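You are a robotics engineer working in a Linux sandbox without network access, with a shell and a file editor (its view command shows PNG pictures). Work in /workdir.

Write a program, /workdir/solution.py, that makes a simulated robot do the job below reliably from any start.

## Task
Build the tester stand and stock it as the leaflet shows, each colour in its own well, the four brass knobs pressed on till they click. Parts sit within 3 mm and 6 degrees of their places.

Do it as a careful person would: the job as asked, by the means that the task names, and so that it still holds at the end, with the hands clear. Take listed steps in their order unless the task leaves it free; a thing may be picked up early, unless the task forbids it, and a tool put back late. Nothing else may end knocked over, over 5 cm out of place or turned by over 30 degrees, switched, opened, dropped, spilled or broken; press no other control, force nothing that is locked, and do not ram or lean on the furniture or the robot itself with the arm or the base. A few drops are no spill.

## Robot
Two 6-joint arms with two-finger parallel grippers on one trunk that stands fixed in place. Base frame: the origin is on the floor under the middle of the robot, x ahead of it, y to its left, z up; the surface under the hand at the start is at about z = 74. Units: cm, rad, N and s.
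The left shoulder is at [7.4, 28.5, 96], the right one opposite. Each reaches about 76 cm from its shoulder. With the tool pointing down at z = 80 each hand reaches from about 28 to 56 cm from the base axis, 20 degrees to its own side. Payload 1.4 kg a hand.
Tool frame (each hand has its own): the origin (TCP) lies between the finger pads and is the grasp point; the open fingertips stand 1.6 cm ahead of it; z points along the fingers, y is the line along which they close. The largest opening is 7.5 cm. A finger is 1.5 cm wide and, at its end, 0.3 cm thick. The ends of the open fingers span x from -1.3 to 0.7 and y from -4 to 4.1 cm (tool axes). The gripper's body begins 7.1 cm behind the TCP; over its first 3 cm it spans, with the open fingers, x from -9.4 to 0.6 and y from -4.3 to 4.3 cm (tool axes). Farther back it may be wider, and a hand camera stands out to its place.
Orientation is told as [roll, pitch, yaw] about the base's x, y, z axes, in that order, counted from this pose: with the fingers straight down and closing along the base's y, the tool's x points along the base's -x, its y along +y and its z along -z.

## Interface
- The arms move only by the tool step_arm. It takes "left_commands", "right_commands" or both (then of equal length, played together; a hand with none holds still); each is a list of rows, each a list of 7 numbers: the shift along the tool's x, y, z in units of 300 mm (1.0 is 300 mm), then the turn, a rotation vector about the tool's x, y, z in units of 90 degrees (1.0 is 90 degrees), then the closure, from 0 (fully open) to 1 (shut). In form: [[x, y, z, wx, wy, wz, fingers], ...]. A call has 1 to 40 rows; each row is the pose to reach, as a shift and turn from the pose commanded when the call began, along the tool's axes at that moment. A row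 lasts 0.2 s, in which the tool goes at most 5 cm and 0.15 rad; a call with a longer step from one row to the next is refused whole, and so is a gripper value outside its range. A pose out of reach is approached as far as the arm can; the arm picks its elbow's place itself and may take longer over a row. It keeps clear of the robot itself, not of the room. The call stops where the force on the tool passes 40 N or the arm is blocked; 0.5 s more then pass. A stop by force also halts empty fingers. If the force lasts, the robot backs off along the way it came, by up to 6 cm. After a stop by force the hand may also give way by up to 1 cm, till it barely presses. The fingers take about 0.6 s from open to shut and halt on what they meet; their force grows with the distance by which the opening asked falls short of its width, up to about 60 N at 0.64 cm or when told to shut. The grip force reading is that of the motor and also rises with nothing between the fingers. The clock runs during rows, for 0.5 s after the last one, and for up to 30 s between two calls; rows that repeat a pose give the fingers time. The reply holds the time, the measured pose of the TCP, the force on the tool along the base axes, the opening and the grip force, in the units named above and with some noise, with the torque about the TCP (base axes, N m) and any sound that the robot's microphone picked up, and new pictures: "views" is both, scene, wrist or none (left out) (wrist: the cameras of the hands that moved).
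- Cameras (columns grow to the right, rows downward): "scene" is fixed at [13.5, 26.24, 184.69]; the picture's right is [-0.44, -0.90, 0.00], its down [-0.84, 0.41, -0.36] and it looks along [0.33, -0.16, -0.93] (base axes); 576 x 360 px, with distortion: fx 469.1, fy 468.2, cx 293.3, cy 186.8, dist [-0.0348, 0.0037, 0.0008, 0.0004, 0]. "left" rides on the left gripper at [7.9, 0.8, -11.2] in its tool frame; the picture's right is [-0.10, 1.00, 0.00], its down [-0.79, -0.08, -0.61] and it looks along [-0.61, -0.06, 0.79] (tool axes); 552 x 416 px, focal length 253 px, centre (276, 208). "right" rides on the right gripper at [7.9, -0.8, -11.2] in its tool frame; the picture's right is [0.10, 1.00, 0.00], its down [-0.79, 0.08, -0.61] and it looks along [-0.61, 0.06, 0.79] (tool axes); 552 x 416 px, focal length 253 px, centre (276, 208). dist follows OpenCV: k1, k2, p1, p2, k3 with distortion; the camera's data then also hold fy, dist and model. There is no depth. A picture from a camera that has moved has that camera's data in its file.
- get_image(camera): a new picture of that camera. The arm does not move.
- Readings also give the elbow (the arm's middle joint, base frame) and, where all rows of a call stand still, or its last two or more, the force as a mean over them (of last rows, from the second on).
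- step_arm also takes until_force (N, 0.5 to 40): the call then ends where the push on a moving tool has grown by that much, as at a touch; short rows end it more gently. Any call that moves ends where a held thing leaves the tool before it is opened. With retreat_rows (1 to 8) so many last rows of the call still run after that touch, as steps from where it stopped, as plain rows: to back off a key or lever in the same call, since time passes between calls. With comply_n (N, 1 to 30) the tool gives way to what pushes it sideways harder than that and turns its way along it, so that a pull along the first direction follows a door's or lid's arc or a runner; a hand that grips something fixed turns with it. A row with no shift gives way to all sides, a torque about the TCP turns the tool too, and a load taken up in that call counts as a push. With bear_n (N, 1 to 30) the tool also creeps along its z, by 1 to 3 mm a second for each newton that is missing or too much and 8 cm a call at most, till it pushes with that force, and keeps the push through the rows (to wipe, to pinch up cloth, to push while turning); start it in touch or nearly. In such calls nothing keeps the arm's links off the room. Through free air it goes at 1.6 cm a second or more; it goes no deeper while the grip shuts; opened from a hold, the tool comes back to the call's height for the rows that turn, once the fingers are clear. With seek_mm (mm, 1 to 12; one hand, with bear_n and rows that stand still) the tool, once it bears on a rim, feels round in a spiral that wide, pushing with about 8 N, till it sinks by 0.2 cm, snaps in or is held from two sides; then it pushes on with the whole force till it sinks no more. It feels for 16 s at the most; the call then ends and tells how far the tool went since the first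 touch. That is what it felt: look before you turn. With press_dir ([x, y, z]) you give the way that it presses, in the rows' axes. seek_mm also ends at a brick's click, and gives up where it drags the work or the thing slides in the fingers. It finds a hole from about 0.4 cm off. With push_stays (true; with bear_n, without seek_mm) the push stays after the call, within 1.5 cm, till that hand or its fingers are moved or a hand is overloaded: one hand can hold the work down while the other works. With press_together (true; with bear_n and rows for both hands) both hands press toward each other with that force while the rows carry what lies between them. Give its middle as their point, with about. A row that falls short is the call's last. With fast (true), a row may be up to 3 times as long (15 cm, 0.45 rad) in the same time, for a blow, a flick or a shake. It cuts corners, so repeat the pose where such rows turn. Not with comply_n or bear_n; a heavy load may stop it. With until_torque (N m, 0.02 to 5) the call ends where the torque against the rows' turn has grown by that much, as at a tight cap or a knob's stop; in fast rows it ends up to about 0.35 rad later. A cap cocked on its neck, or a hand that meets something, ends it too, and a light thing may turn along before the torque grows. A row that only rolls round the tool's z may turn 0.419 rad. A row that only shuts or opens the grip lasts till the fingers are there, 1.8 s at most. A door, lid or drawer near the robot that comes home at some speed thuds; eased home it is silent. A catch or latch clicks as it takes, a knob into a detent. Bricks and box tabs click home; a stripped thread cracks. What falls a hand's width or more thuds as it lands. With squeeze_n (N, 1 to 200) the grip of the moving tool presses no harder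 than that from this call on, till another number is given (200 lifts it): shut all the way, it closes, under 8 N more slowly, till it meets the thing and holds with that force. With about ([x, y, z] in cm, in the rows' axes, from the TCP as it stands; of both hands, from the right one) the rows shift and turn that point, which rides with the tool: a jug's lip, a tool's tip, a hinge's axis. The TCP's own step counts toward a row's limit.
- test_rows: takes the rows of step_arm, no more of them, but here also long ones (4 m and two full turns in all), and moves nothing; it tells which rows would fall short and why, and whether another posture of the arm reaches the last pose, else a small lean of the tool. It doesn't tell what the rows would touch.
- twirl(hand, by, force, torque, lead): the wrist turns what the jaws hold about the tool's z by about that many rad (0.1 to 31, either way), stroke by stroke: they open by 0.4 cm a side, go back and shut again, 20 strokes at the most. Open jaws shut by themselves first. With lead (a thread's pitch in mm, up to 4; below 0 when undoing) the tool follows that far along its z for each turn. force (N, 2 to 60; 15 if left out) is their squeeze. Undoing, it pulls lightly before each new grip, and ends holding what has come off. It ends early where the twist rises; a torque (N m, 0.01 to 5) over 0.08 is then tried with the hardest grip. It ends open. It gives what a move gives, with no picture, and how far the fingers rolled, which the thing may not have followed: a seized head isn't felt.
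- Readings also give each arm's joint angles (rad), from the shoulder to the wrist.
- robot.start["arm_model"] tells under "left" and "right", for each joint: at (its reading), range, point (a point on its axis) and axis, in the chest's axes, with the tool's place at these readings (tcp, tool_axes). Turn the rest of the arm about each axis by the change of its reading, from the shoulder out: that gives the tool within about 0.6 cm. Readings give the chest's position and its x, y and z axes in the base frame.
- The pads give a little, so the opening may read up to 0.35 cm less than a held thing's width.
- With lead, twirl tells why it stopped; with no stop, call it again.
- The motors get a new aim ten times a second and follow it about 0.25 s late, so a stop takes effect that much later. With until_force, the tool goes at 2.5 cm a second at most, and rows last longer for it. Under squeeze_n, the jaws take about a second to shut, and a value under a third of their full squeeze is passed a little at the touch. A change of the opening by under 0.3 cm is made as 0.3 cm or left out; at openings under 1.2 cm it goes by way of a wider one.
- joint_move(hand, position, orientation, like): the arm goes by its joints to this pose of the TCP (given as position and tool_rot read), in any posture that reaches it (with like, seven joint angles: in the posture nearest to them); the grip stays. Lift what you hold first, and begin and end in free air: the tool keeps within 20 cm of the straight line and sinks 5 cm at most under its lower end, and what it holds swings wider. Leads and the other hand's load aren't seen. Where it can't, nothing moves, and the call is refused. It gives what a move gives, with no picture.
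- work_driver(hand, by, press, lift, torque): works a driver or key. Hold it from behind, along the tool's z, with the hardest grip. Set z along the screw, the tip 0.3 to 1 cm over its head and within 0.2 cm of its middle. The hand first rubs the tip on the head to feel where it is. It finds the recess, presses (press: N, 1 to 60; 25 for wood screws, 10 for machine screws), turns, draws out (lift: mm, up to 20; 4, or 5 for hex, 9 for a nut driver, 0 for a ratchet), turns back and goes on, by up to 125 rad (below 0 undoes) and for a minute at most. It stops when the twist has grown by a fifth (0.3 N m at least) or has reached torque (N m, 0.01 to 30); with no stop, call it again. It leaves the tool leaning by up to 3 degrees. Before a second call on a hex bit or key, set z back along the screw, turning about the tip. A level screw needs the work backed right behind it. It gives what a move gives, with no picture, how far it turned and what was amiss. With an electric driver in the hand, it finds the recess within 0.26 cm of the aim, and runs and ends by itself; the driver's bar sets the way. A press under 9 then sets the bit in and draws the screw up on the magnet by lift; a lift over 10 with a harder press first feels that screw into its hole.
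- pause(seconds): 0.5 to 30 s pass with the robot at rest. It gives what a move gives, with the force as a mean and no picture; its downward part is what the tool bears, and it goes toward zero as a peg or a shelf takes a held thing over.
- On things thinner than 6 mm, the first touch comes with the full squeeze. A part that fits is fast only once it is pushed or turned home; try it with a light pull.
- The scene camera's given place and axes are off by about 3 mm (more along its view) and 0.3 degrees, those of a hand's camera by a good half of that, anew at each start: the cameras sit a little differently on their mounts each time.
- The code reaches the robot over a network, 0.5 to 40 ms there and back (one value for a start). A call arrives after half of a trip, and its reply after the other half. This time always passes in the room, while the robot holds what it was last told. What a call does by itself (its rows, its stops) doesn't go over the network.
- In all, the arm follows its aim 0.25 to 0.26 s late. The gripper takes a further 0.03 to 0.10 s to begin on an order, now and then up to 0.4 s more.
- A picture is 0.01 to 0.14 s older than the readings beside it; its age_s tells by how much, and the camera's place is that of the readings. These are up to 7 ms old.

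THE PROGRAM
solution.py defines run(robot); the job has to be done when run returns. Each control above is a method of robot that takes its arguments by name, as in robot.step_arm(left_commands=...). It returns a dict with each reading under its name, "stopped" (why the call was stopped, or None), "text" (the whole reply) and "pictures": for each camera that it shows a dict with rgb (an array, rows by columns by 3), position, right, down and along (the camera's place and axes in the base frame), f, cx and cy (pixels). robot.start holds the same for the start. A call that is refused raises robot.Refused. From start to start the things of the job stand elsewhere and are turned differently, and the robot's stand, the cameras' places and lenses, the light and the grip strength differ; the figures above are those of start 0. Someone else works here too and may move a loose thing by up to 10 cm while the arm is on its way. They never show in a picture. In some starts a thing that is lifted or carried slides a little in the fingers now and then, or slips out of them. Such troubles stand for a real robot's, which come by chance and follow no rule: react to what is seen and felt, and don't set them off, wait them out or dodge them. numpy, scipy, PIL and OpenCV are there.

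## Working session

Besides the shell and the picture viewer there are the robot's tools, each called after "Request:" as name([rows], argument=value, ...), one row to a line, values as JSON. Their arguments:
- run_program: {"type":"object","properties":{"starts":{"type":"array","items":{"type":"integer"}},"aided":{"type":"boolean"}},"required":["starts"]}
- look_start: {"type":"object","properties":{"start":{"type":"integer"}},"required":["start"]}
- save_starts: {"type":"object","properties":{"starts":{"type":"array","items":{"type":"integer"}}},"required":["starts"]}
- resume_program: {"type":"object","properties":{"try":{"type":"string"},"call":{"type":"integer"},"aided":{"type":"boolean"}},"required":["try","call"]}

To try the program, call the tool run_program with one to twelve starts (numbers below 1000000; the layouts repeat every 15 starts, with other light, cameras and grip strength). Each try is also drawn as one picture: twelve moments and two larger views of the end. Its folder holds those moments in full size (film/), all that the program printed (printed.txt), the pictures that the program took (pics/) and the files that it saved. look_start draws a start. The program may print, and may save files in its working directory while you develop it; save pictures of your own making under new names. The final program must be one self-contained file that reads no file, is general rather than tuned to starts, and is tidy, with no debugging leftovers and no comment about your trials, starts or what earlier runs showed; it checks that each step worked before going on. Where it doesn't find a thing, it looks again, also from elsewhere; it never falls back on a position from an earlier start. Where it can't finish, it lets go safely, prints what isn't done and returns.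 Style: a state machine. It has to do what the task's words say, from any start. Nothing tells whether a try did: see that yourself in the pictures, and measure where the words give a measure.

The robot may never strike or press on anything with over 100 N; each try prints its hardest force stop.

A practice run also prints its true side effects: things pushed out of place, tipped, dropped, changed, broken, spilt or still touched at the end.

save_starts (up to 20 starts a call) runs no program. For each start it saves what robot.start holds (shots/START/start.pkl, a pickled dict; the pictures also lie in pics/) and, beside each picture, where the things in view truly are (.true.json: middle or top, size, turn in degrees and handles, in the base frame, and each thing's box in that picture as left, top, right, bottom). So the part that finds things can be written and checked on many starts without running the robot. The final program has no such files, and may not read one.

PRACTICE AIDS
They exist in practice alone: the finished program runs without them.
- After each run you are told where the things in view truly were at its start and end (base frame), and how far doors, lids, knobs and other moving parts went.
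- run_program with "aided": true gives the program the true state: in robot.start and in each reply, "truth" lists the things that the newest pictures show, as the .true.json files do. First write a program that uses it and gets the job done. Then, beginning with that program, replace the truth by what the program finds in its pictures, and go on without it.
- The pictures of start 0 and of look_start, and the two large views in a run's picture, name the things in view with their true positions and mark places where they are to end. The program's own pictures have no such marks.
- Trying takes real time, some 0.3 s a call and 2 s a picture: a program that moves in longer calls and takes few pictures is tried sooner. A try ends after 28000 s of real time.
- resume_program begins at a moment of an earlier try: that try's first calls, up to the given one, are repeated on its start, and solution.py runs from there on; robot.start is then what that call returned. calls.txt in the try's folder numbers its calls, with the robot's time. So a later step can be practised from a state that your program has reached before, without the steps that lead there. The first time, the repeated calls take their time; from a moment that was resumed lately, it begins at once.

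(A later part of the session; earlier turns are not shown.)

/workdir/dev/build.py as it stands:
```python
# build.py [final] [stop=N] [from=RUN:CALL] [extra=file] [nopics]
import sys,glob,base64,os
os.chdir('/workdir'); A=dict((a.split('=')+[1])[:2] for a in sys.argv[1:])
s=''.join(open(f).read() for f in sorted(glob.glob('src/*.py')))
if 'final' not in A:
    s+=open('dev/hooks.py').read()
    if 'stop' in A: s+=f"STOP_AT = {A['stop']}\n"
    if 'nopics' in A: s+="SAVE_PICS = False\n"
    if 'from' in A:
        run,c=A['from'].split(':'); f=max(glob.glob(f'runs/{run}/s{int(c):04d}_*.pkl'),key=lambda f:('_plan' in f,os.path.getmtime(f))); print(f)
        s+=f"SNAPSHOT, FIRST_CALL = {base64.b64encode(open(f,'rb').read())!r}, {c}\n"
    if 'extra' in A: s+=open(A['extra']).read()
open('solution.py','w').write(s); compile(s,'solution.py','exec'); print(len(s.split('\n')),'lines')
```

```bash
cd /workdir && python3 dev/build.py final && wc -l solution.py && python3 -m pyflakes solution.py 2>/dev/null | head; diff -r src_051 src | head -200
```

```text
2322 lines
2321 solution.py
diff -r src_051/35_belief.py src/35_belief.py
117a118,123
>     def allow_for_drop(self):
>         """Takes in that the thing, once let go, may have dropped the rest of the way into its seat."""
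>         off = inv(self.pose) @ self.seat.pose
>         way = np.r_[off[:3, 3], np.cross(UP, off[:3, 2])]
>         self.loosen(np.outer(way, way))
> 
diff -r src_051/50_plan.py src/50_plan.py
164,167c164,167
< def fallen_grip(shape, height, size, opening):
<     """A grip across a round thing that lies on its side, so far from its foot."""
<     pitches = (-68, -60, -55, -50, -45, 50, 55, 60, 65, 75, 90, 100, 110, 120)
<     return Grip(shape, [(0, 0, height)], 0, pitches, size, opening, squeeze=30, round_thing=True, low=True)
---
> def fallen_grip(shape, heights, size, opening):
>     """A grip across a round thing that lies on its side, at any of some distances from its foot."""
>     pitches = (-68, -60, -55, -50, -45, 50, 55, 60, 65, 75, 82, 90, 100, 110, 120)
>     return Grip(shape, lattice(0, 0, heights), 0, pitches, size, opening, squeeze=30, round_thing=True, low=True)
224c224
<                    fallen=[fallen_grip(TESTER, 7.5, size=1.7, opening=3.8), fallen_grip(TESTER, 2.9, size=3.05, opening=4.6)])
---
>                    fallen=[fallen_grip(TESTER, 7.5, size=1.7, opening=3.8), fallen_grip(TESTER, (2.9, 1.8, 4.0), size=3.05, opening=4.2)])
diff -r src_051/55_scene.py src/55_scene.py
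36a37,41
>     def may_catch(self, thing):
>         """Whether the thing, were it let go where it is, might drop into this seat."""
>         x, y, z = apply(inv(self.pose), thing.pose[:3, 3])
>         return self.carrier is not None and np.hypot(x, y) < 1.5 and z < self.depth + 2.5
> 
109c114
<         """Places where the picture may show the thing, each with its slack. One that has been seen before may have fallen over."""
---
>         """Places where the picture may show the thing, each with its slack. One seen before may have fallen over, or onto the base."""
111c116,119
<             return flat(*grid(np.arange(21, 68 if small else 80, step), np.arange(-62, 58, step), rad(yaws)))
---
>             places = flat(*grid(np.arange(21, 68 if small else 80, step), np.arange(-62, 58, step), rad(yaws)))
>             if dropped and self.base.known:
>                 places[:, 2, 3] += BASE_TOP * (BASE.distance(apply(inv(self.base.pose), places[:, :3, 3] + UP)) < 0)
>             return places
113c121
<         small = thing.shape.high[:2].max() < 3
---
>         small, dropped = thing.shape.high[:2].max() < 3, thing.may_fall and thing.last_seen is not None
115c123
<         if thing.may_fall and thing.last_seen is not None:
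---
>         if dropped:
diff -r src_051/57_steps.py src/57_steps.py
29,34d28
<     def allow_for_drop(self):
<         """Takes in that the thing, once let go, may have dropped the rest of the way into its seat."""
<         off = inv(self.thing.pose) @ self.seat.pose
<         way = np.r_[off[:3, 3], np.cross(UP, off[:3, 2])]
<         self.thing.loosen(np.outer(way, way))
< 
diff -r src_051/90_job.py src/90_job.py
205a206,216
>     def leave_in(self, seat):
>         """Takes in that the load has been left in a seat or just over it."""
>         thing = self.arm.load
>         thing.seat = seat.carrier and seat
>         if seat.carrier:
>             thing.hand_over(seat.carrier)
>             thing.loosen(LEANING if thing is self.scene.board else spreads(0.1, 1.0))
>             thing.allow_for_drop()
>         else:
>             thing.put(None, seat.pose, sliding(seat.pose, 0.5, 2))
> 
275c286
<         if step.seated():
---
>         if step.seated() and (self.body.clicked or not step.clicks):
391,397c402
<         if step.seat.carrier:
<             thing.hand_over(step.seat.carrier)
<             thing.loosen(LEANING if thing is self.scene.board else spreads(0.1, 1.0))
<             step.allow_for_drop()
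<         else:
<             thing.put(None, step.seat.pose, sliding(step.seat.pose, 0.5, 2))
<         thing.seat = step.seat.carrier and step.seat
---
>         self.leave_in(step.seat)
425c430,434
<                 thing.forget()
---
>                 seat = next((seat for seat in (self.step.seat, self.origin) if seat.may_catch(thing)), None)
>                 if seat:
>                     self.leave_in(seat)
>                 else:
>                     thing.forget()
436,437c445,446
<         if step.thing.seat is step.seat and step.thing.known:
<             step.allow_for_drop()
---
>         if step.thing.seat and step.thing.known:
>             step.thing.allow_for_drop()
```

```bash
cd /workdir && cat src/90_job.py
```

```text
# ---------------------------------------------------------------- the job

VIEWS = [(29, 30, 101, 0, 12), (42, 30, 98, 0, 28), (34, 10, 98, -15, 20), (30, 42, 100, 25, 25), (24, 14, 102, -40, 8)]
PARKS = [VIEWS[0], VIEWS[3], (22, 52, 102, 50, 20)]
GRASP_LEEWAY = np.r_[0.2, 0.13, 0.16, rad([1.5, 3.0, 1.5])]
WATCH_ANGLES = [(80, 35), (60, 22), (95, 24)]
HOVER, MOST_SLIDE = 0.7, 0.7
MOST_MISHAPS, REGRASP_EVERY, MOST_SHOVES, MOST_NUDGES = 12, 4, 6, 5


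class State(Enum):
    SURVEY = auto()
    CALIBRATE = auto()
    READ_LEAFLET = auto()
    PLAN = auto()
    PLAN_RIGHTING = auto()
    SHOVE = auto()
    PICK = auto()
    CARRY = auto()
    ALIGN = auto()
    INSERT = auto()
    PRESS = auto()
    RELEASE = auto()
    PUT_BACK = auto()
    RECOVER = auto()
    SEARCH = auto()
    GIVE_UP = auto()
    INSPECT = auto()
    STRAIGHTEN = auto()
    FINISH = auto()
    DONE = auto()


def view_joints(arm, view):
    x, y, z, yaw, pitch = view
    return arm.joints_for(tool_pose((x, MIRROR[arm.side] * y, z), MIRROR[arm.side] * rad(yaw), rad(pitch)))


def seat_leeway(thing):
    """How exactly a thing has to be lined up with its seat, as a twist about the middle of its underside."""
    x, y, _ = thing.shape.high
    turn = rad(10) if thing.grip.round else min(0.05 / max(x, y), rad(2))
    return np.r_[0.07, 0.07, 0.02, np.minimum([0.12 / y, 0.12 / x], rad(1.5)), turn]


class Job:
    """A state machine: each state is the method of the same name, which returns the next state."""

    def __init__(self, robot):
        self.belief = Belief()
        self.body, self.scene = Body(robot, self.belief), Scene(self.belief)
        self.arms, self.state = self.body.arms, State.SURVEY
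        self.asked, self.steps = [], []
        self.step = self.grasp = self.shoving = self.origin = self.pinch_height = self.spin = self.trouble = None
        self.mishaps = self.shoves = self.inspections = 0

    def run(self):
        while self.state is not State.DONE:
            try:
                self.state = getattr(self, self.state.name.lower())()
            except Trouble as trouble:
                self.trouble, self.mishaps = trouble, self.mishaps + 1
                self.state = State.RECOVER if self.mishaps <= MOST_MISHAPS else State.GIVE_UP

    # ---- helpers

    @property
    def arm(self):
        return self.grasp.arm

    def look(self, arms, *needed):
        """Each needed thing has to be where it was: seen or, if it is hidden, held or resting on something that is seen."""
        before = [thing.pose for thing in needed]
        pictures = self.body.pictures(*arms)
        verdicts = [self.scene.study(picture, needed) for picture in pictures]
        for thing, pose in zip(needed, before):
            if thing.carrier not in self.arms and norm((thing.pose - pose)[:3, 3]) > 1.8:
                raise Trouble(f"the {thing.name} has been moved")
            own, roots = ([verdict.get(t) for verdict in verdicts] for t in (thing, thing.root))
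            if not any(own) and (False in own or not any(roots) and thing.carrier not in self.arms):
                raise Trouble(f"the {thing.name} isn't to be seen")
        return pictures

    def look_for(self, thing):
        """Looks from several sides at where a thing should be or, if it is lost, was last seen.

        True if it shows, or if it may be hidden on something that shows; for a part just placed, most views have to leave that open.
        """
        lost, hidden, absent = not thing.known, 0, 0
        middle = thing.last_seen[None, :3, 3] if lost else apply(thing.pose, [thing.shape.middle])
        for bearing, slope in ((0, 50), (35, 42), (-35, 42)):
            arm = self.body.left if middle[0, 1] > bearing / 5 else self.body.right
            with suppress(Trouble):
                picture, verdicts = self.view(arm, middle, rad(bearing), slope, 28, *([] if lost else [thing]))
                if picture and (self.scene.find(picture, thing) if lost else verdicts[thing]):
                    return True
                absent += verdicts.get(thing) is False
                hidden += verdicts.get(thing) is None and bool(verdicts.get(thing.root))
        just_placed = thing.root is self.scene.base and not thing.settled
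        return hidden >= max(absent * just_placed, 1)

    def park(self, arm, clear_of):
        """Takes an arm to the post that is farthest from some joints of the other one."""
        posts = [view_joints(arm, view) for view in PARKS]
        arm.travel(max(posts, key=lambda post: min(arm.other.gap_to_other(clear_of, post).min(), 5)), self.scene.known())

    def travel(self, arm, goal):
        """Takes an arm to the goal. If the way isn't clear, the other arm is parked and, if need be, this one before it."""
        way = np.linspace(arm.q, goal, 10)[1:]
        if arm.gap_to_other(way, arm.other.q).min() > 1.5:
            with suppress(NoWay):
                return arm.travel(goal, self.scene.known())
        try:
            self.park(arm.other, way)
            return arm.travel(goal, self.scene.known())
        except NoWay:
            if arm.load:
                raise
        self.park(arm, arm.other.q[None])
        self.park(arm.other, np.linspace(arm.q, goal, 10)[1:])
        return arm.travel(goal, self.scene.known())

    def head_for(self, hold, distance):
        """Takes the working hand to where it stands off from a tool pose. One to which there is no way is shunned in this step."""
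        try:
            self.travel(self.arm, self.arm.joints_for(backed(hold, distance)))
        except NoWay:
            self.arm.shunned.append(hold)
            raise

    def view(self, arm, points, bearing, slope, distance, *needed):
        """Takes and studies a picture of the points from about the given side. Returns it (None if out of reach) and the verdicts."""
        goal = viewpoint(arm, points, bearing, slope, distance, self.scene.known())
        if goal is None:
            return None, {}
        arm.set_opening(7.5)
        try:
            self.travel(arm, goal)
        except NoWay:
            return None, {}
        picture, = self.body.pictures(arm)
        return picture, self.scene.study(picture, needed)

    def entry(self, short=0.0, height=0.0):
        """The held thing's pose at the mouth of its seat, or short of it by a share of the way in, and higher."""
        seat = self.step.seat
        return shift(z=height) @ seat.pose @ frame(p=short * seat.way_in + seat.depth * UP) @ self.spin

    def post_watcher(self):
        """Puts the idle hand, if it can get there, where its camera sees the seat from another side than the working one."""
        step, watcher = self.step, self.arm.other
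        hold = step.seat.pose @ self.spin @ inv(step.thing.place)
        x, y, _ = step.thing.shape.high
        points = apply(step.seat.pose, lattice((-x, x), (-y, y), step.seat.depth + 0.3))
        bearing = yaw_of(hold[:3, :3] @ TOOL_DOWN)
        aside, slope = WATCH_ANGLES[self.mishaps % len(WATCH_ANGLES)]
        bearing = max(bearing + rad(aside), -0.3) if watcher.side == "right" else min(bearing - rad(aside), 0.3)
        if abs(bearing) > rad(100):
            bearing = 0.0
        planned = self.arm.joints_for(np.array([backed(hold, step.thing.grip.stand_off), hold]))
        goal = viewpoint(watcher, points, bearing, slope, 23, self.scene.known(), planned)
        if goal is not None and sweep(watcher, watcher.q, goal) > 1:
            watcher.set_opening(7.5)
            with suppress(NoWay):
                watcher.travel(goal, self.scene.known())

    def face(self, site):
        """Takes the open hand to where it stands off from its grasp, and looks. The site is the thing itself or its seat."""
        arm, thing, grip, hold = self.arm, self.grasp.thing, self.grasp.grip, self.grasp.holds[0]
        arm.set_opening(grip.opening)
        self.head_for(site.pose @ hold, grip.stand_off)
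        self.look([arm], thing)
        if np.isinf(awkwardness(arm, (site.pose @ hold)[None], 0, grip, self.scene.known(without=[thing]))[0]):
            raise Trouble(f"no room to grasp the {thing.name}")

    def close_in(self, site):
        """Puts the open fingers round the thing."""
        arm, hold, pinch = self.arm, self.grasp.holds[0], frame(p=PINCH)
        arm.straight(backed(site.pose @ hold, 0.4), pace=0.9)
        for _ in range(2):
            arm.aim(pinch, site.pose @ hold @ pinch, GRASP_LEEWAY)
            self.look([arm], self.grasp.thing)
            if arm.miss(pinch, site.pose @ hold @ pinch, GRASP_LEEWAY, 0) < 2:
                break

    def take_hold(self):
        thing = self.grasp.thing
        self.face(thing)
        self.close_in(thing)
        self.arm.shut(self.grasp.grip)
        if not self.arm.holding:
            raise Trouble(f"the fingers didn't close on the {thing.name}")

    def load_height(self):
        """How high the lowest corner of the held thing is over the mouth of its seat."""
        thing, seat = self.step.thing, self.step.seat
        x, y, _ = thing.shape.high
        return apply(thing.pose, lattice((-x, x), (-y, y), 0))[:, 2].min() - seat.pose[2, 3] - seat.depth

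    def pinched_at(self):
        """How high on the held thing the fingers are."""
        return apply(inv(self.step.thing.place), PINCH)[2]

    def leave_in(self, seat):
        """Takes in that the load has been left in a seat or just over it."""
        thing = self.arm.load
        thing.seat = seat.carrier and seat
        if seat.carrier:
            thing.hand_over(seat.carrier)
            thing.loosen(LEANING if thing is self.scene.board else spreads(0.1, 1.0))
            thing.allow_for_drop()
        else:
            thing.put(None, seat.pose, sliding(seat.pose, 0.5, 2))

    def let_go(self):
        arm, grip = self.arm, self.grasp.grip
        arm.load = None
        arm.rest()
        arm.set_opening(grip.opening)
        arm.rest(3)
        with suppress(NoWay):
            arm.withdraw(grip.stand_off)

    def start_afresh(self):
        self.mishaps = self.shoves = 0
        for arm in self.arms:
            arm.shunned.clear()

    def step_done(self):
        step = self.steps.pop(0)
        if not step.interim:
            step.thing.settle(step.seat)
            self.start_afresh()
        return State.PLAN

    # ---- states

    def survey(self):
        for view in VIEWS:
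            arms = [arm for arm in self.arms if arm.clearance(view_joints(arm, view)[None], self.scene.known())[0] > 2.5]
            for arm in arms:
                arm.set_opening(7.5)
                self.travel(arm, view_joints(arm, view))
            for picture in self.look(arms):
                for thing in self.scene.missing():
                    self.scene.find(picture, thing)
            if not self.scene.missing() and view is not VIEWS[0]:
                return State.PLAN if self.asked else State.CALIBRATE
        raise Trouble("can't find the " + ", ".join(thing.name for thing in self.scene.missing()))

    def calibrate(self):
        """Views known things from very different postures, which tells how far each arm is off its readings."""
        scene = self.scene
        for arm, outer in zip(self.arms, (scene.rack, scene.tray)):
            for thing, bearing, slope in ((outer, 10, 20), (scene.base, -10, 68), (scene.base, -50, 30)):
                self.view(arm, apply(thing.pose, [(-3, 6 * MIRROR[arm.side], 3)]), rad(bearing) * MIRROR[arm.side], slope, 26)
            self.travel(arm, view_joints(arm, VIEWS[0]))
        return State.READ_LEAFLET

    def read_leaflet(self):
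        scene = self.scene
        for distance, slope in ((22, 25), (25, 35), (21, 15), (30, 30)):
            dots = apply(scene.leaflet.pose @ shift(-0.2), [*PLAN_DOTS, BLANK_PAPER])
            arm = self.body.right if dots[0, 1] < 0 else self.body.left
            picture, _ = self.view(arm, dots, yaw_of(scene.easel.pose), slope, distance)
            testers = picture and (scene.read_plan(picture) or scene.find(picture, scene.easel) and scene.read_plan(picture))
            if testers:
                self.asked = leaflet_steps(scene, testers)
                self.steps, self.mishaps = list(self.asked), 0
                return State.PLAN
        raise Trouble("can't read the leaflet")

    def plan(self):
        arms, scene = self.arms, self.scene
        self.step = self.grasp = None
        may_shove = self.shoves < MOST_SHOVES
        if may_shove and len(scene.group(scene.rack)) == 1 and astray(scene.rack, scene.rack.pose):
            self.shoving = shove_back(arms, scene, scene.rack) or clearing_shove(arms, scene)
            if self.shoving:
                return State.SHOVE
        if not self.steps:
            return State.INSPECT
        step = self.step = self.steps[0]
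        if step.seated() and (self.body.clicked or not step.clicks):
            return self.step_done()
        if self.mishaps > MOST_MISHAPS:
            raise Trouble(f"can't get a good hold of the {step.thing.name}")
        if step.thing.fallen:
            return State.PLAN_RIGHTING
        grasp = grasp_for(arms, scene, step)
        if grasp.cost > EASY_ENOUGH and step.stopover not in (None, step.thing.seat):
            self.steps.insert(0, Step(step.thing, step.stopover, interim=True))
            return State.PLAN
        if grasp.cost > EASY_ENOUGH and may_shove:
            self.shoving = helpful_shove(arms, scene, step, grasp.cost) or np.isinf(grasp.cost) and clearing_shove(arms, scene)
            if self.shoving:
                return State.SHOVE
        if np.isinf(grasp.cost):
            raise Trouble(f"the {step.thing.name} is out of reach")
        self.grasp = grasp
        return State.PICK

    def plan_righting(self):
        """A fallen thing is stood up first. If others leave no room for that, it waits till the next of them is out of the way."""
        grasp = righting_grasp(self.arms, self.scene, self.step.thing)
        following = next((step for step in self.steps if not step.thing.fallen), None)
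        if grasp.cost < (15 if following else np.inf):
            self.grasp = grasp
            return State.PICK
        if following is None:
            raise Trouble(f"the {self.step.thing.name} has fallen out of reach")
        self.steps.remove(following)
        self.steps.insert(0, following)
        return State.PLAN

    def shove(self):
        self.grasp, thing = self.shoving.grasp, self.shoving.thing
        self.shoves += 1
        self.take_hold()
        arm, start, home = self.arm, thing.pose, thing.home
        hold = inv(start) @ arm.pose
        length = sweep(arm, arm.q, arm.joints_for(self.shoving.pose @ hold))
        try:
            arm.drag(slide(start, self.shoving.pose, np.r_[np.linspace(0, 1, int(length / 1.5) + 3)[1:], 1, 1]) @ hold)
        finally:
            thing.put(None, on_table(arm.pose @ inv(hold)), sliding(start, 0.6, 3))
            thing.shoved_from(home)
        self.let_go()
        try:
            self.look([arm], thing)
        finally:
            thing.shoved_from(home)
        return State.PLAN

    def pick(self):
        self.take_hold()
        arm, thing = self.arm, self.step.thing
        lift = self.step.sites[0][1]
        self.origin = thing.seat or Seat(None, thing.pose)
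        thing.pinched_by(arm, self.grasp.holds[0])
        arm.load, self.pinch_height, self.body.clicked = thing, self.pinched_at(), False
        arm.straight(shift(z=lift + 0.5) @ arm.pose, pace=0.4, rest=1)
        self.look([arm], thing)
        return State.PUT_BACK if on_its_side(self.origin.pose) else State.CARRY

    def carry(self):
        arm, thing, seat = self.arm, self.step.thing, self.step.seat
        holds = seat.pose @ thing.grip.spins @ inv(thing.place)
        costs = awkwardness(arm, holds, seat.depth + LIFT, arm.grip, self.scene.known())
        if costs.min() > self.grasp.cost + 6 or thing.grip.stands and self.pinched_at() > self.pinch_height + MOST_SLIDE:
            return State.PUT_BACK
        self.spin = thing.grip.spins[costs.argmin()]
        self.head_for(self.entry(1) @ inv(thing.place), 4.0)
        self.post_watcher()
        self.look(self.arms, thing, *seat.guides)
        arm.straight(self.entry(1, HOVER) @ inv(thing.place), pace=0.8, rest=1)
        if seat.way_in.any():
            arm.straight(self.entry(0.15, HOVER) @ inv(thing.place))
        if on_its_side(seat.pose):
            arm.set_down()
            return State.RELEASE
        return State.ALIGN

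    def align(self):
        arm, thing = self.arm, self.step.thing
        leeway = seat_leeway(thing) * (1 if self.step.seat.depth else 2.5)
        for good_enough in (1.3, 1.5, 1.8, 2.1, 2.5, 3.0):
            arm.aim(thing.place, self.entry(), leeway, HOVER)
            self.look(self.arms, thing, *self.step.seat.guides)
            if arm.miss(thing.place, self.entry(), leeway, HOVER) < good_enough:
                return State.INSERT
            if self.load_height() < -0.1:
                break
        raise Trouble(f"can't line up the {thing.name}")

    def insert(self):
        arm, step, thing = self.arm, self.step, self.step.thing
        landing, _ = arm.nearest(thing.place, self.entry(), seat_leeway(thing), [1])
        arm.sink(landing, step.seat.depth)
        arm.rest()
        thing.loosen(thing.slip(0.08, 1.5))
        self.look(self.arms, thing, *step.seat.guides)
        if step.seat.depth and step.error()[0] > 0.15 + 0.35 * step.seat.depth + 0.2 * step.clicks:
            thing.loosen(thing.slip(0.15, 3))
            raise Trouble(f"the {thing.name} didn't go in")
        return State.PRESS if step.clicks else State.RELEASE

    def press(self):
        arm, point = self.arm, self.step.thing.pose[:3, 3]
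        goal = arm.joints_for(shift(z=-0.3) @ arm.pose)
        for force in range(6, 28, 2):
            arm.push(goal, force, point)
            if self.body.clicked:
                arm.push(goal, 3, point)
                return State.RELEASE
        raise Trouble("the knob didn't click")

    def release(self):
        step, thing = self.step, self.step.thing
        self.leave_in(step.seat)
        self.let_go()
        self.look(self.arms, thing, *step.seat.guides)
        if not (step.clicks or step.interim or step.seated()):
            raise Trouble(f"the {thing.name} isn't seated")
        return self.step_done()

    def put_back(self):
        """Makes it the next step to set the load down, so that it can be grasped anew."""
        seat, self.grasp.cost = resting_place(self.arm, self.scene, self.origin)
        self.step = Step(self.arm.load, seat, interim=True)
        self.steps = [self.step] + [step for step in self.steps if not step.interim]
        self.pinch_height, self.mishaps = self.pinched_at(), self.mishaps + 1
        return State.CARRY

    def recover(self):
        """Gets the hand clear. A load that is still held is tried again or, now and then, put back to be grasped anew."""
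        if self.grasp:
            arm, thing = self.arm, self.grasp.thing
            if arm.load and self.step.clicks and self.body.clicked:
                return State.RELEASE
            if arm.load and arm.holding:
                arm.rest()
                with suppress(NoWay):
                    arm.straight(shift(z=np.clip(1.2 - self.load_height(), 0.5, 3.5)) @ arm.pose, pace=0.4)
                self.look(self.arms, thing)
                return State.CARRY if self.mishaps % REGRASP_EVERY else State.PUT_BACK
            if arm.load:
                seat = next((seat for seat in (self.step.seat, self.origin) if seat.may_catch(thing)), None)
                if seat:
                    self.leave_in(seat)
                else:
                    thing.forget()
                self.steps = [step for step in self.steps if not step.interim]
            if arm.closure == 1 or arm.clearance(arm.q[None], self.scene.known())[0] < 1:
                self.let_go()
        self.grasp = None
        return State.SEARCH if self.step else State.SURVEY

    def search(self):
        """Looks for the step's thing and its seat; what isn't where it should be is sought all over the table."""
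        step = self.step
        wanted = [step.thing, *step.seat.guides]
        if step.thing.seat and step.thing.known:
            step.thing.allow_for_drop()
        for thing in dict.fromkeys([t.root for t in wanted] + wanted):
            if (thing.known or thing.carrier is None) and not self.look_for(thing):
                thing.forget()
        return State.SURVEY if self.scene.missing() else State.PLAN

    def give_up(self):
        """Drops the step and, if they rest on it, the later ones. A load is put back or, failing that, set down where it is."""
        print(f"Giving up: {self.trouble}.")
        scene, step = self.scene, self.step
        self.start_afresh()
        if step is None:
            return State.FINISH
        vital, pending = step.thing in scene.structure, any(other.thing is step.thing and not other.interim for other in self.steps)
        self.steps = [other for other in self.steps if other.thing is not step.thing and other.thing.known and not vital]
        scene.things = scene.known()
        if self.grasp and self.arm.load:
            if pending:
                return State.PUT_BACK
            with suppress(Trouble):
                self.arm.set_down()
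            step.thing.put(None, step.thing.pose, sliding(step.thing.pose, 1, 5))
            self.let_go()
        return State.PLAN if scene.base.known and scene.rack.known else State.FINISH

    def inspect(self):
        """Looks the stand over from both sides. A loose part that has left its seat is placed once more."""
        scene, self.inspections = self.scene, self.inspections + 1
        loose = [step for step in self.asked if step.done and not step.clicks and step.thing not in scene.structure]
        seen = set()
        for arm in self.arms:
            side = MIRROR[arm.side]
            point, bearing = apply(scene.base.pose, [(0, 5 * side, 10)]), yaw_of(scene.base.pose) - side * rad(25)
            _, verdicts = self.view(arm, point, bearing, 30, 32, *(step.thing for step in loose))
            seen |= {step for step in loose if verdicts.get(step.thing) is not False}
        for step in loose:
            if step not in seen and not self.look_for(step.thing):
                step.thing.forget()
        if self.inspections < 2:
            self.steps = [step for step in loose if not step.done]
        if not self.steps:
            return State.STRAIGHTEN if scene.board.settled else State.FINISH
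        return State.SURVEY if scene.missing() else State.PLAN

    def straighten(self):
        """The name board has play in its slot. While it leans, the fingers narrow round it, well short of a grip, and open again."""
        board = self.scene.board
        self.grasp = best_grasp(self.arms, board, [(board.seat.pose, 0, self.scene.known(without=[board]))])
        for nudges in range(MOST_NUDGES + 1 if np.isfinite(self.grasp.cost) else 0):
            board.loosen(spreads(0, (0, 4, 0)))
            self.face(board.seat)
            if tilt_of(board.place) < rad(1.1) or nudges == MOST_NUDGES:
                break
            self.close_in(board.seat)
            for width in (board.grip.size + 0.7, board.grip.opening):
                self.arm.set_opening(width)
                self.arm.play([self.arm.command] * 8)
            self.let_go()
        return State.FINISH

    def finish(self):
        for arm in self.arms:
            with suppress(Trouble):
                arm.set_opening(7.5)
                self.travel(arm, view_joints(arm, VIEWS[0]))
        board, rack = self.scene.board, self.scene.rack
        undone = [f"the {step.thing.name}" for step in self.asked if not step.done] if self.asked else ["the whole stand"]
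        if board.settled and tilt_of(board.place) > rad(2.7):
            undone.append("standing the name board upright")
        if rack.known and astray(rack, rack.pose, 1.15):
            undone.append("putting back the rack")
        print("Not done: " + ", ".join(undone) + "." if undone else "The stand is built and stocked.")
        return State.DONE


def run(robot):
    Job(robot).run()
```

```bash
cd /workdir && cat tmp/r134.py; sed -n 95,150p src/35_belief.py; ls runs/051_start123/pics | tail -400 | grep -E '^6[3-6]' | tr '\n' ' '; nproc
```

```text
exec(open('/workdir/dev/R.py').read())
import time
def offline(run,base):
    def reply_for(side,meta,width):
        cam=frame(Rotation.from_matrix(np.array([meta['right'],meta['down'],meta['along']]).T).as_matrix(),meta['position']); T=cam@inv(nominal_mount(side))
        return {f'{side}_position':T[:3,3],f'{side}_tool_rot':Rotation.from_matrix(T[:3,:3]@TOOL_DOWN).as_euler('xyz'),f'{side}_width':width}
    d=f'/workdir/runs/{run}/pics/'
    class Rb: start={**reply_for('left',json.load(open(d+'010_left.json')),7.5),**reply_for('right',json.load(open(d+'010_right.json')),7.5)}
    job=Job(Rb); S=job.scene; DEV['job']=job
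    S.base.put(None,base,sliding(base,1,2))
    def pic(n,side,width=7.5):
        meta=json.load(open(f'{d}{n:03d}_{side}.json')); arm=getattr(job.body,side); arm.read(reply_for(side,meta,width))
        p=job.body.picture(dict(meta,rgb=cv2.cvtColor(cv2.imread(f'{d}{n:03d}_{side}.png'),cv2.COLOR_BGR2RGB)),arm); p.number=n; return p
    for side in('left','right'):
        p=pic(6,side); p=pic(10,side)
    T=[S.testers[c] for c in 'green orange blue pink purple red'.split()]
    return job,S,pic,leaflet_steps(S,T)
if __name__=='__main__':
    job,S,pic,steps=offline('051_start134',flat(51.9,1.6,rad(12)))
    for st in steps[:12]: st.thing.settle(st.seat)
    for t in S.holders: pass
    t=S.testers['pink']
    for n,side in ((559,'right'),(561,'right'),(559,'right'),(564,'left'),(566,'left'),(568,'left'),(572,'right'),(559,'right'),(561,'right')):
        p=pic(n,side); 
        ok=S.observe(p,S.group(S.base),True) or S.find(p,S.base)
        t.place=None; t.last_seen=flat(45,-10); t0=time.time(); f=S.find(p,t)
        print(n,side,ok,f, f and (apply(inv(S.base.pose)@t.pose,[(0,0,0),(0,0,4.1),(0,0,8.2)]).round(1).tolist()),time.time()-t0)
    g=righting_grasp(job.arms,S,t); print(g.arm.side,g.cost,g.grip.size)
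    show(scale=.5,cols=3)
        if self.place is not None:
            self.place = self.place @ twist(change)

    def loosen(self, covariance):
        self.belief.loosen(self.slot, covariance)

    def put(self, carrier, place, covariance):
        self.carrier, self.place = carrier, place
        self.belief.loosen(self.slot, covariance, kept=0.0)
        return self

    def shoved_from(self, home):
        self.shoved, self.way_home = True, inv(self.pose) @ home

    def forget(self):
        self.seat, self.settled, self.last_seen = None, False, self.pose if self.known else self.last_seen
        self.put(None, None, spreads(0, 0))

    def settle(self, seat):
        """Takes in that the thing is there to stay in a seat, whose place is known better than a picture tells."""
        self.put(seat.carrier, seat.place, SEATED)
        self.seat, self.settled = seat, True

    def allow_for_drop(self):
        """Takes in that the thing, once let go, may have dropped the rest of the way into its seat."""
        off = inv(self.pose) @ self.seat.pose
        way = np.r_[off[:3, 3], np.cross(UP, off[:3, 2])]
        self.loosen(np.outer(way, way))

    def hand_over(self, carrier):
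        self.belief.redefine(self.slot, self.sensitivity_from(carrier))
        self.carrier, self.place = carrier, inv(carrier.pose) @ self.pose

    def slip(self, cm, degrees):
        """The spread of a held thing that slides between the pads."""
        to_own = adjoint(inv(self.place) @ frame(p=PINCH))
        return to_own @ spreads((cm, 0.1 * cm, cm), (degrees / 8, degrees, degrees / 8)) @ to_own.T

    def pinched_by(self, arm, hold):
        """Hands the thing to an arm whose fingers have centred it and squared it up; hold is the tool's pose as meant."""
        self.hand_over(arm)
        to_own = adjoint(inv(self.place) @ frame(p=PINCH))
        self.loosen(to_own @ spreads((0.06, 0.3, 0.06), (2, 0.6, 2)) @ to_own.T)
        if self.grip.round:
            points = [(0, 0, apply(hold, PINCH)[2] + z) for z in (-1, 1)]
        else:
            points = apply(hold, PINCH + np.array([(-1, 0, -1), (1, 0, -1), (0, 0, 1)]))
        across = self.place[1, :3]
        H = np.c_[np.tile(across, (len(points), 1)), np.cross(points, across)] @ self.sensitivity_from(arm)
        self.belief.measure(H, -apply(self.place, points)[:, 1], 0.015)


class Limb:
    """An arm's true pose from its readings.

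    Each joint is off by a constant and the whole arm by a small motion, which about cancel for a hand over the middle of the table.
631_right.json 631_right.png 634_right.json 634_right.png 637_right.json 637_right.png 640_left.json 640_left.png 640_right.json 640_right.png 653_right.json 653_right.png 657_right.json 657_right.png 659_right.json 659_right.png 661_right.json 661_right.png 664_left.json 664_left.png 664_right.json 664_right.png 667_left.json 667_left.png 667_right.json 667_right.png 2
```

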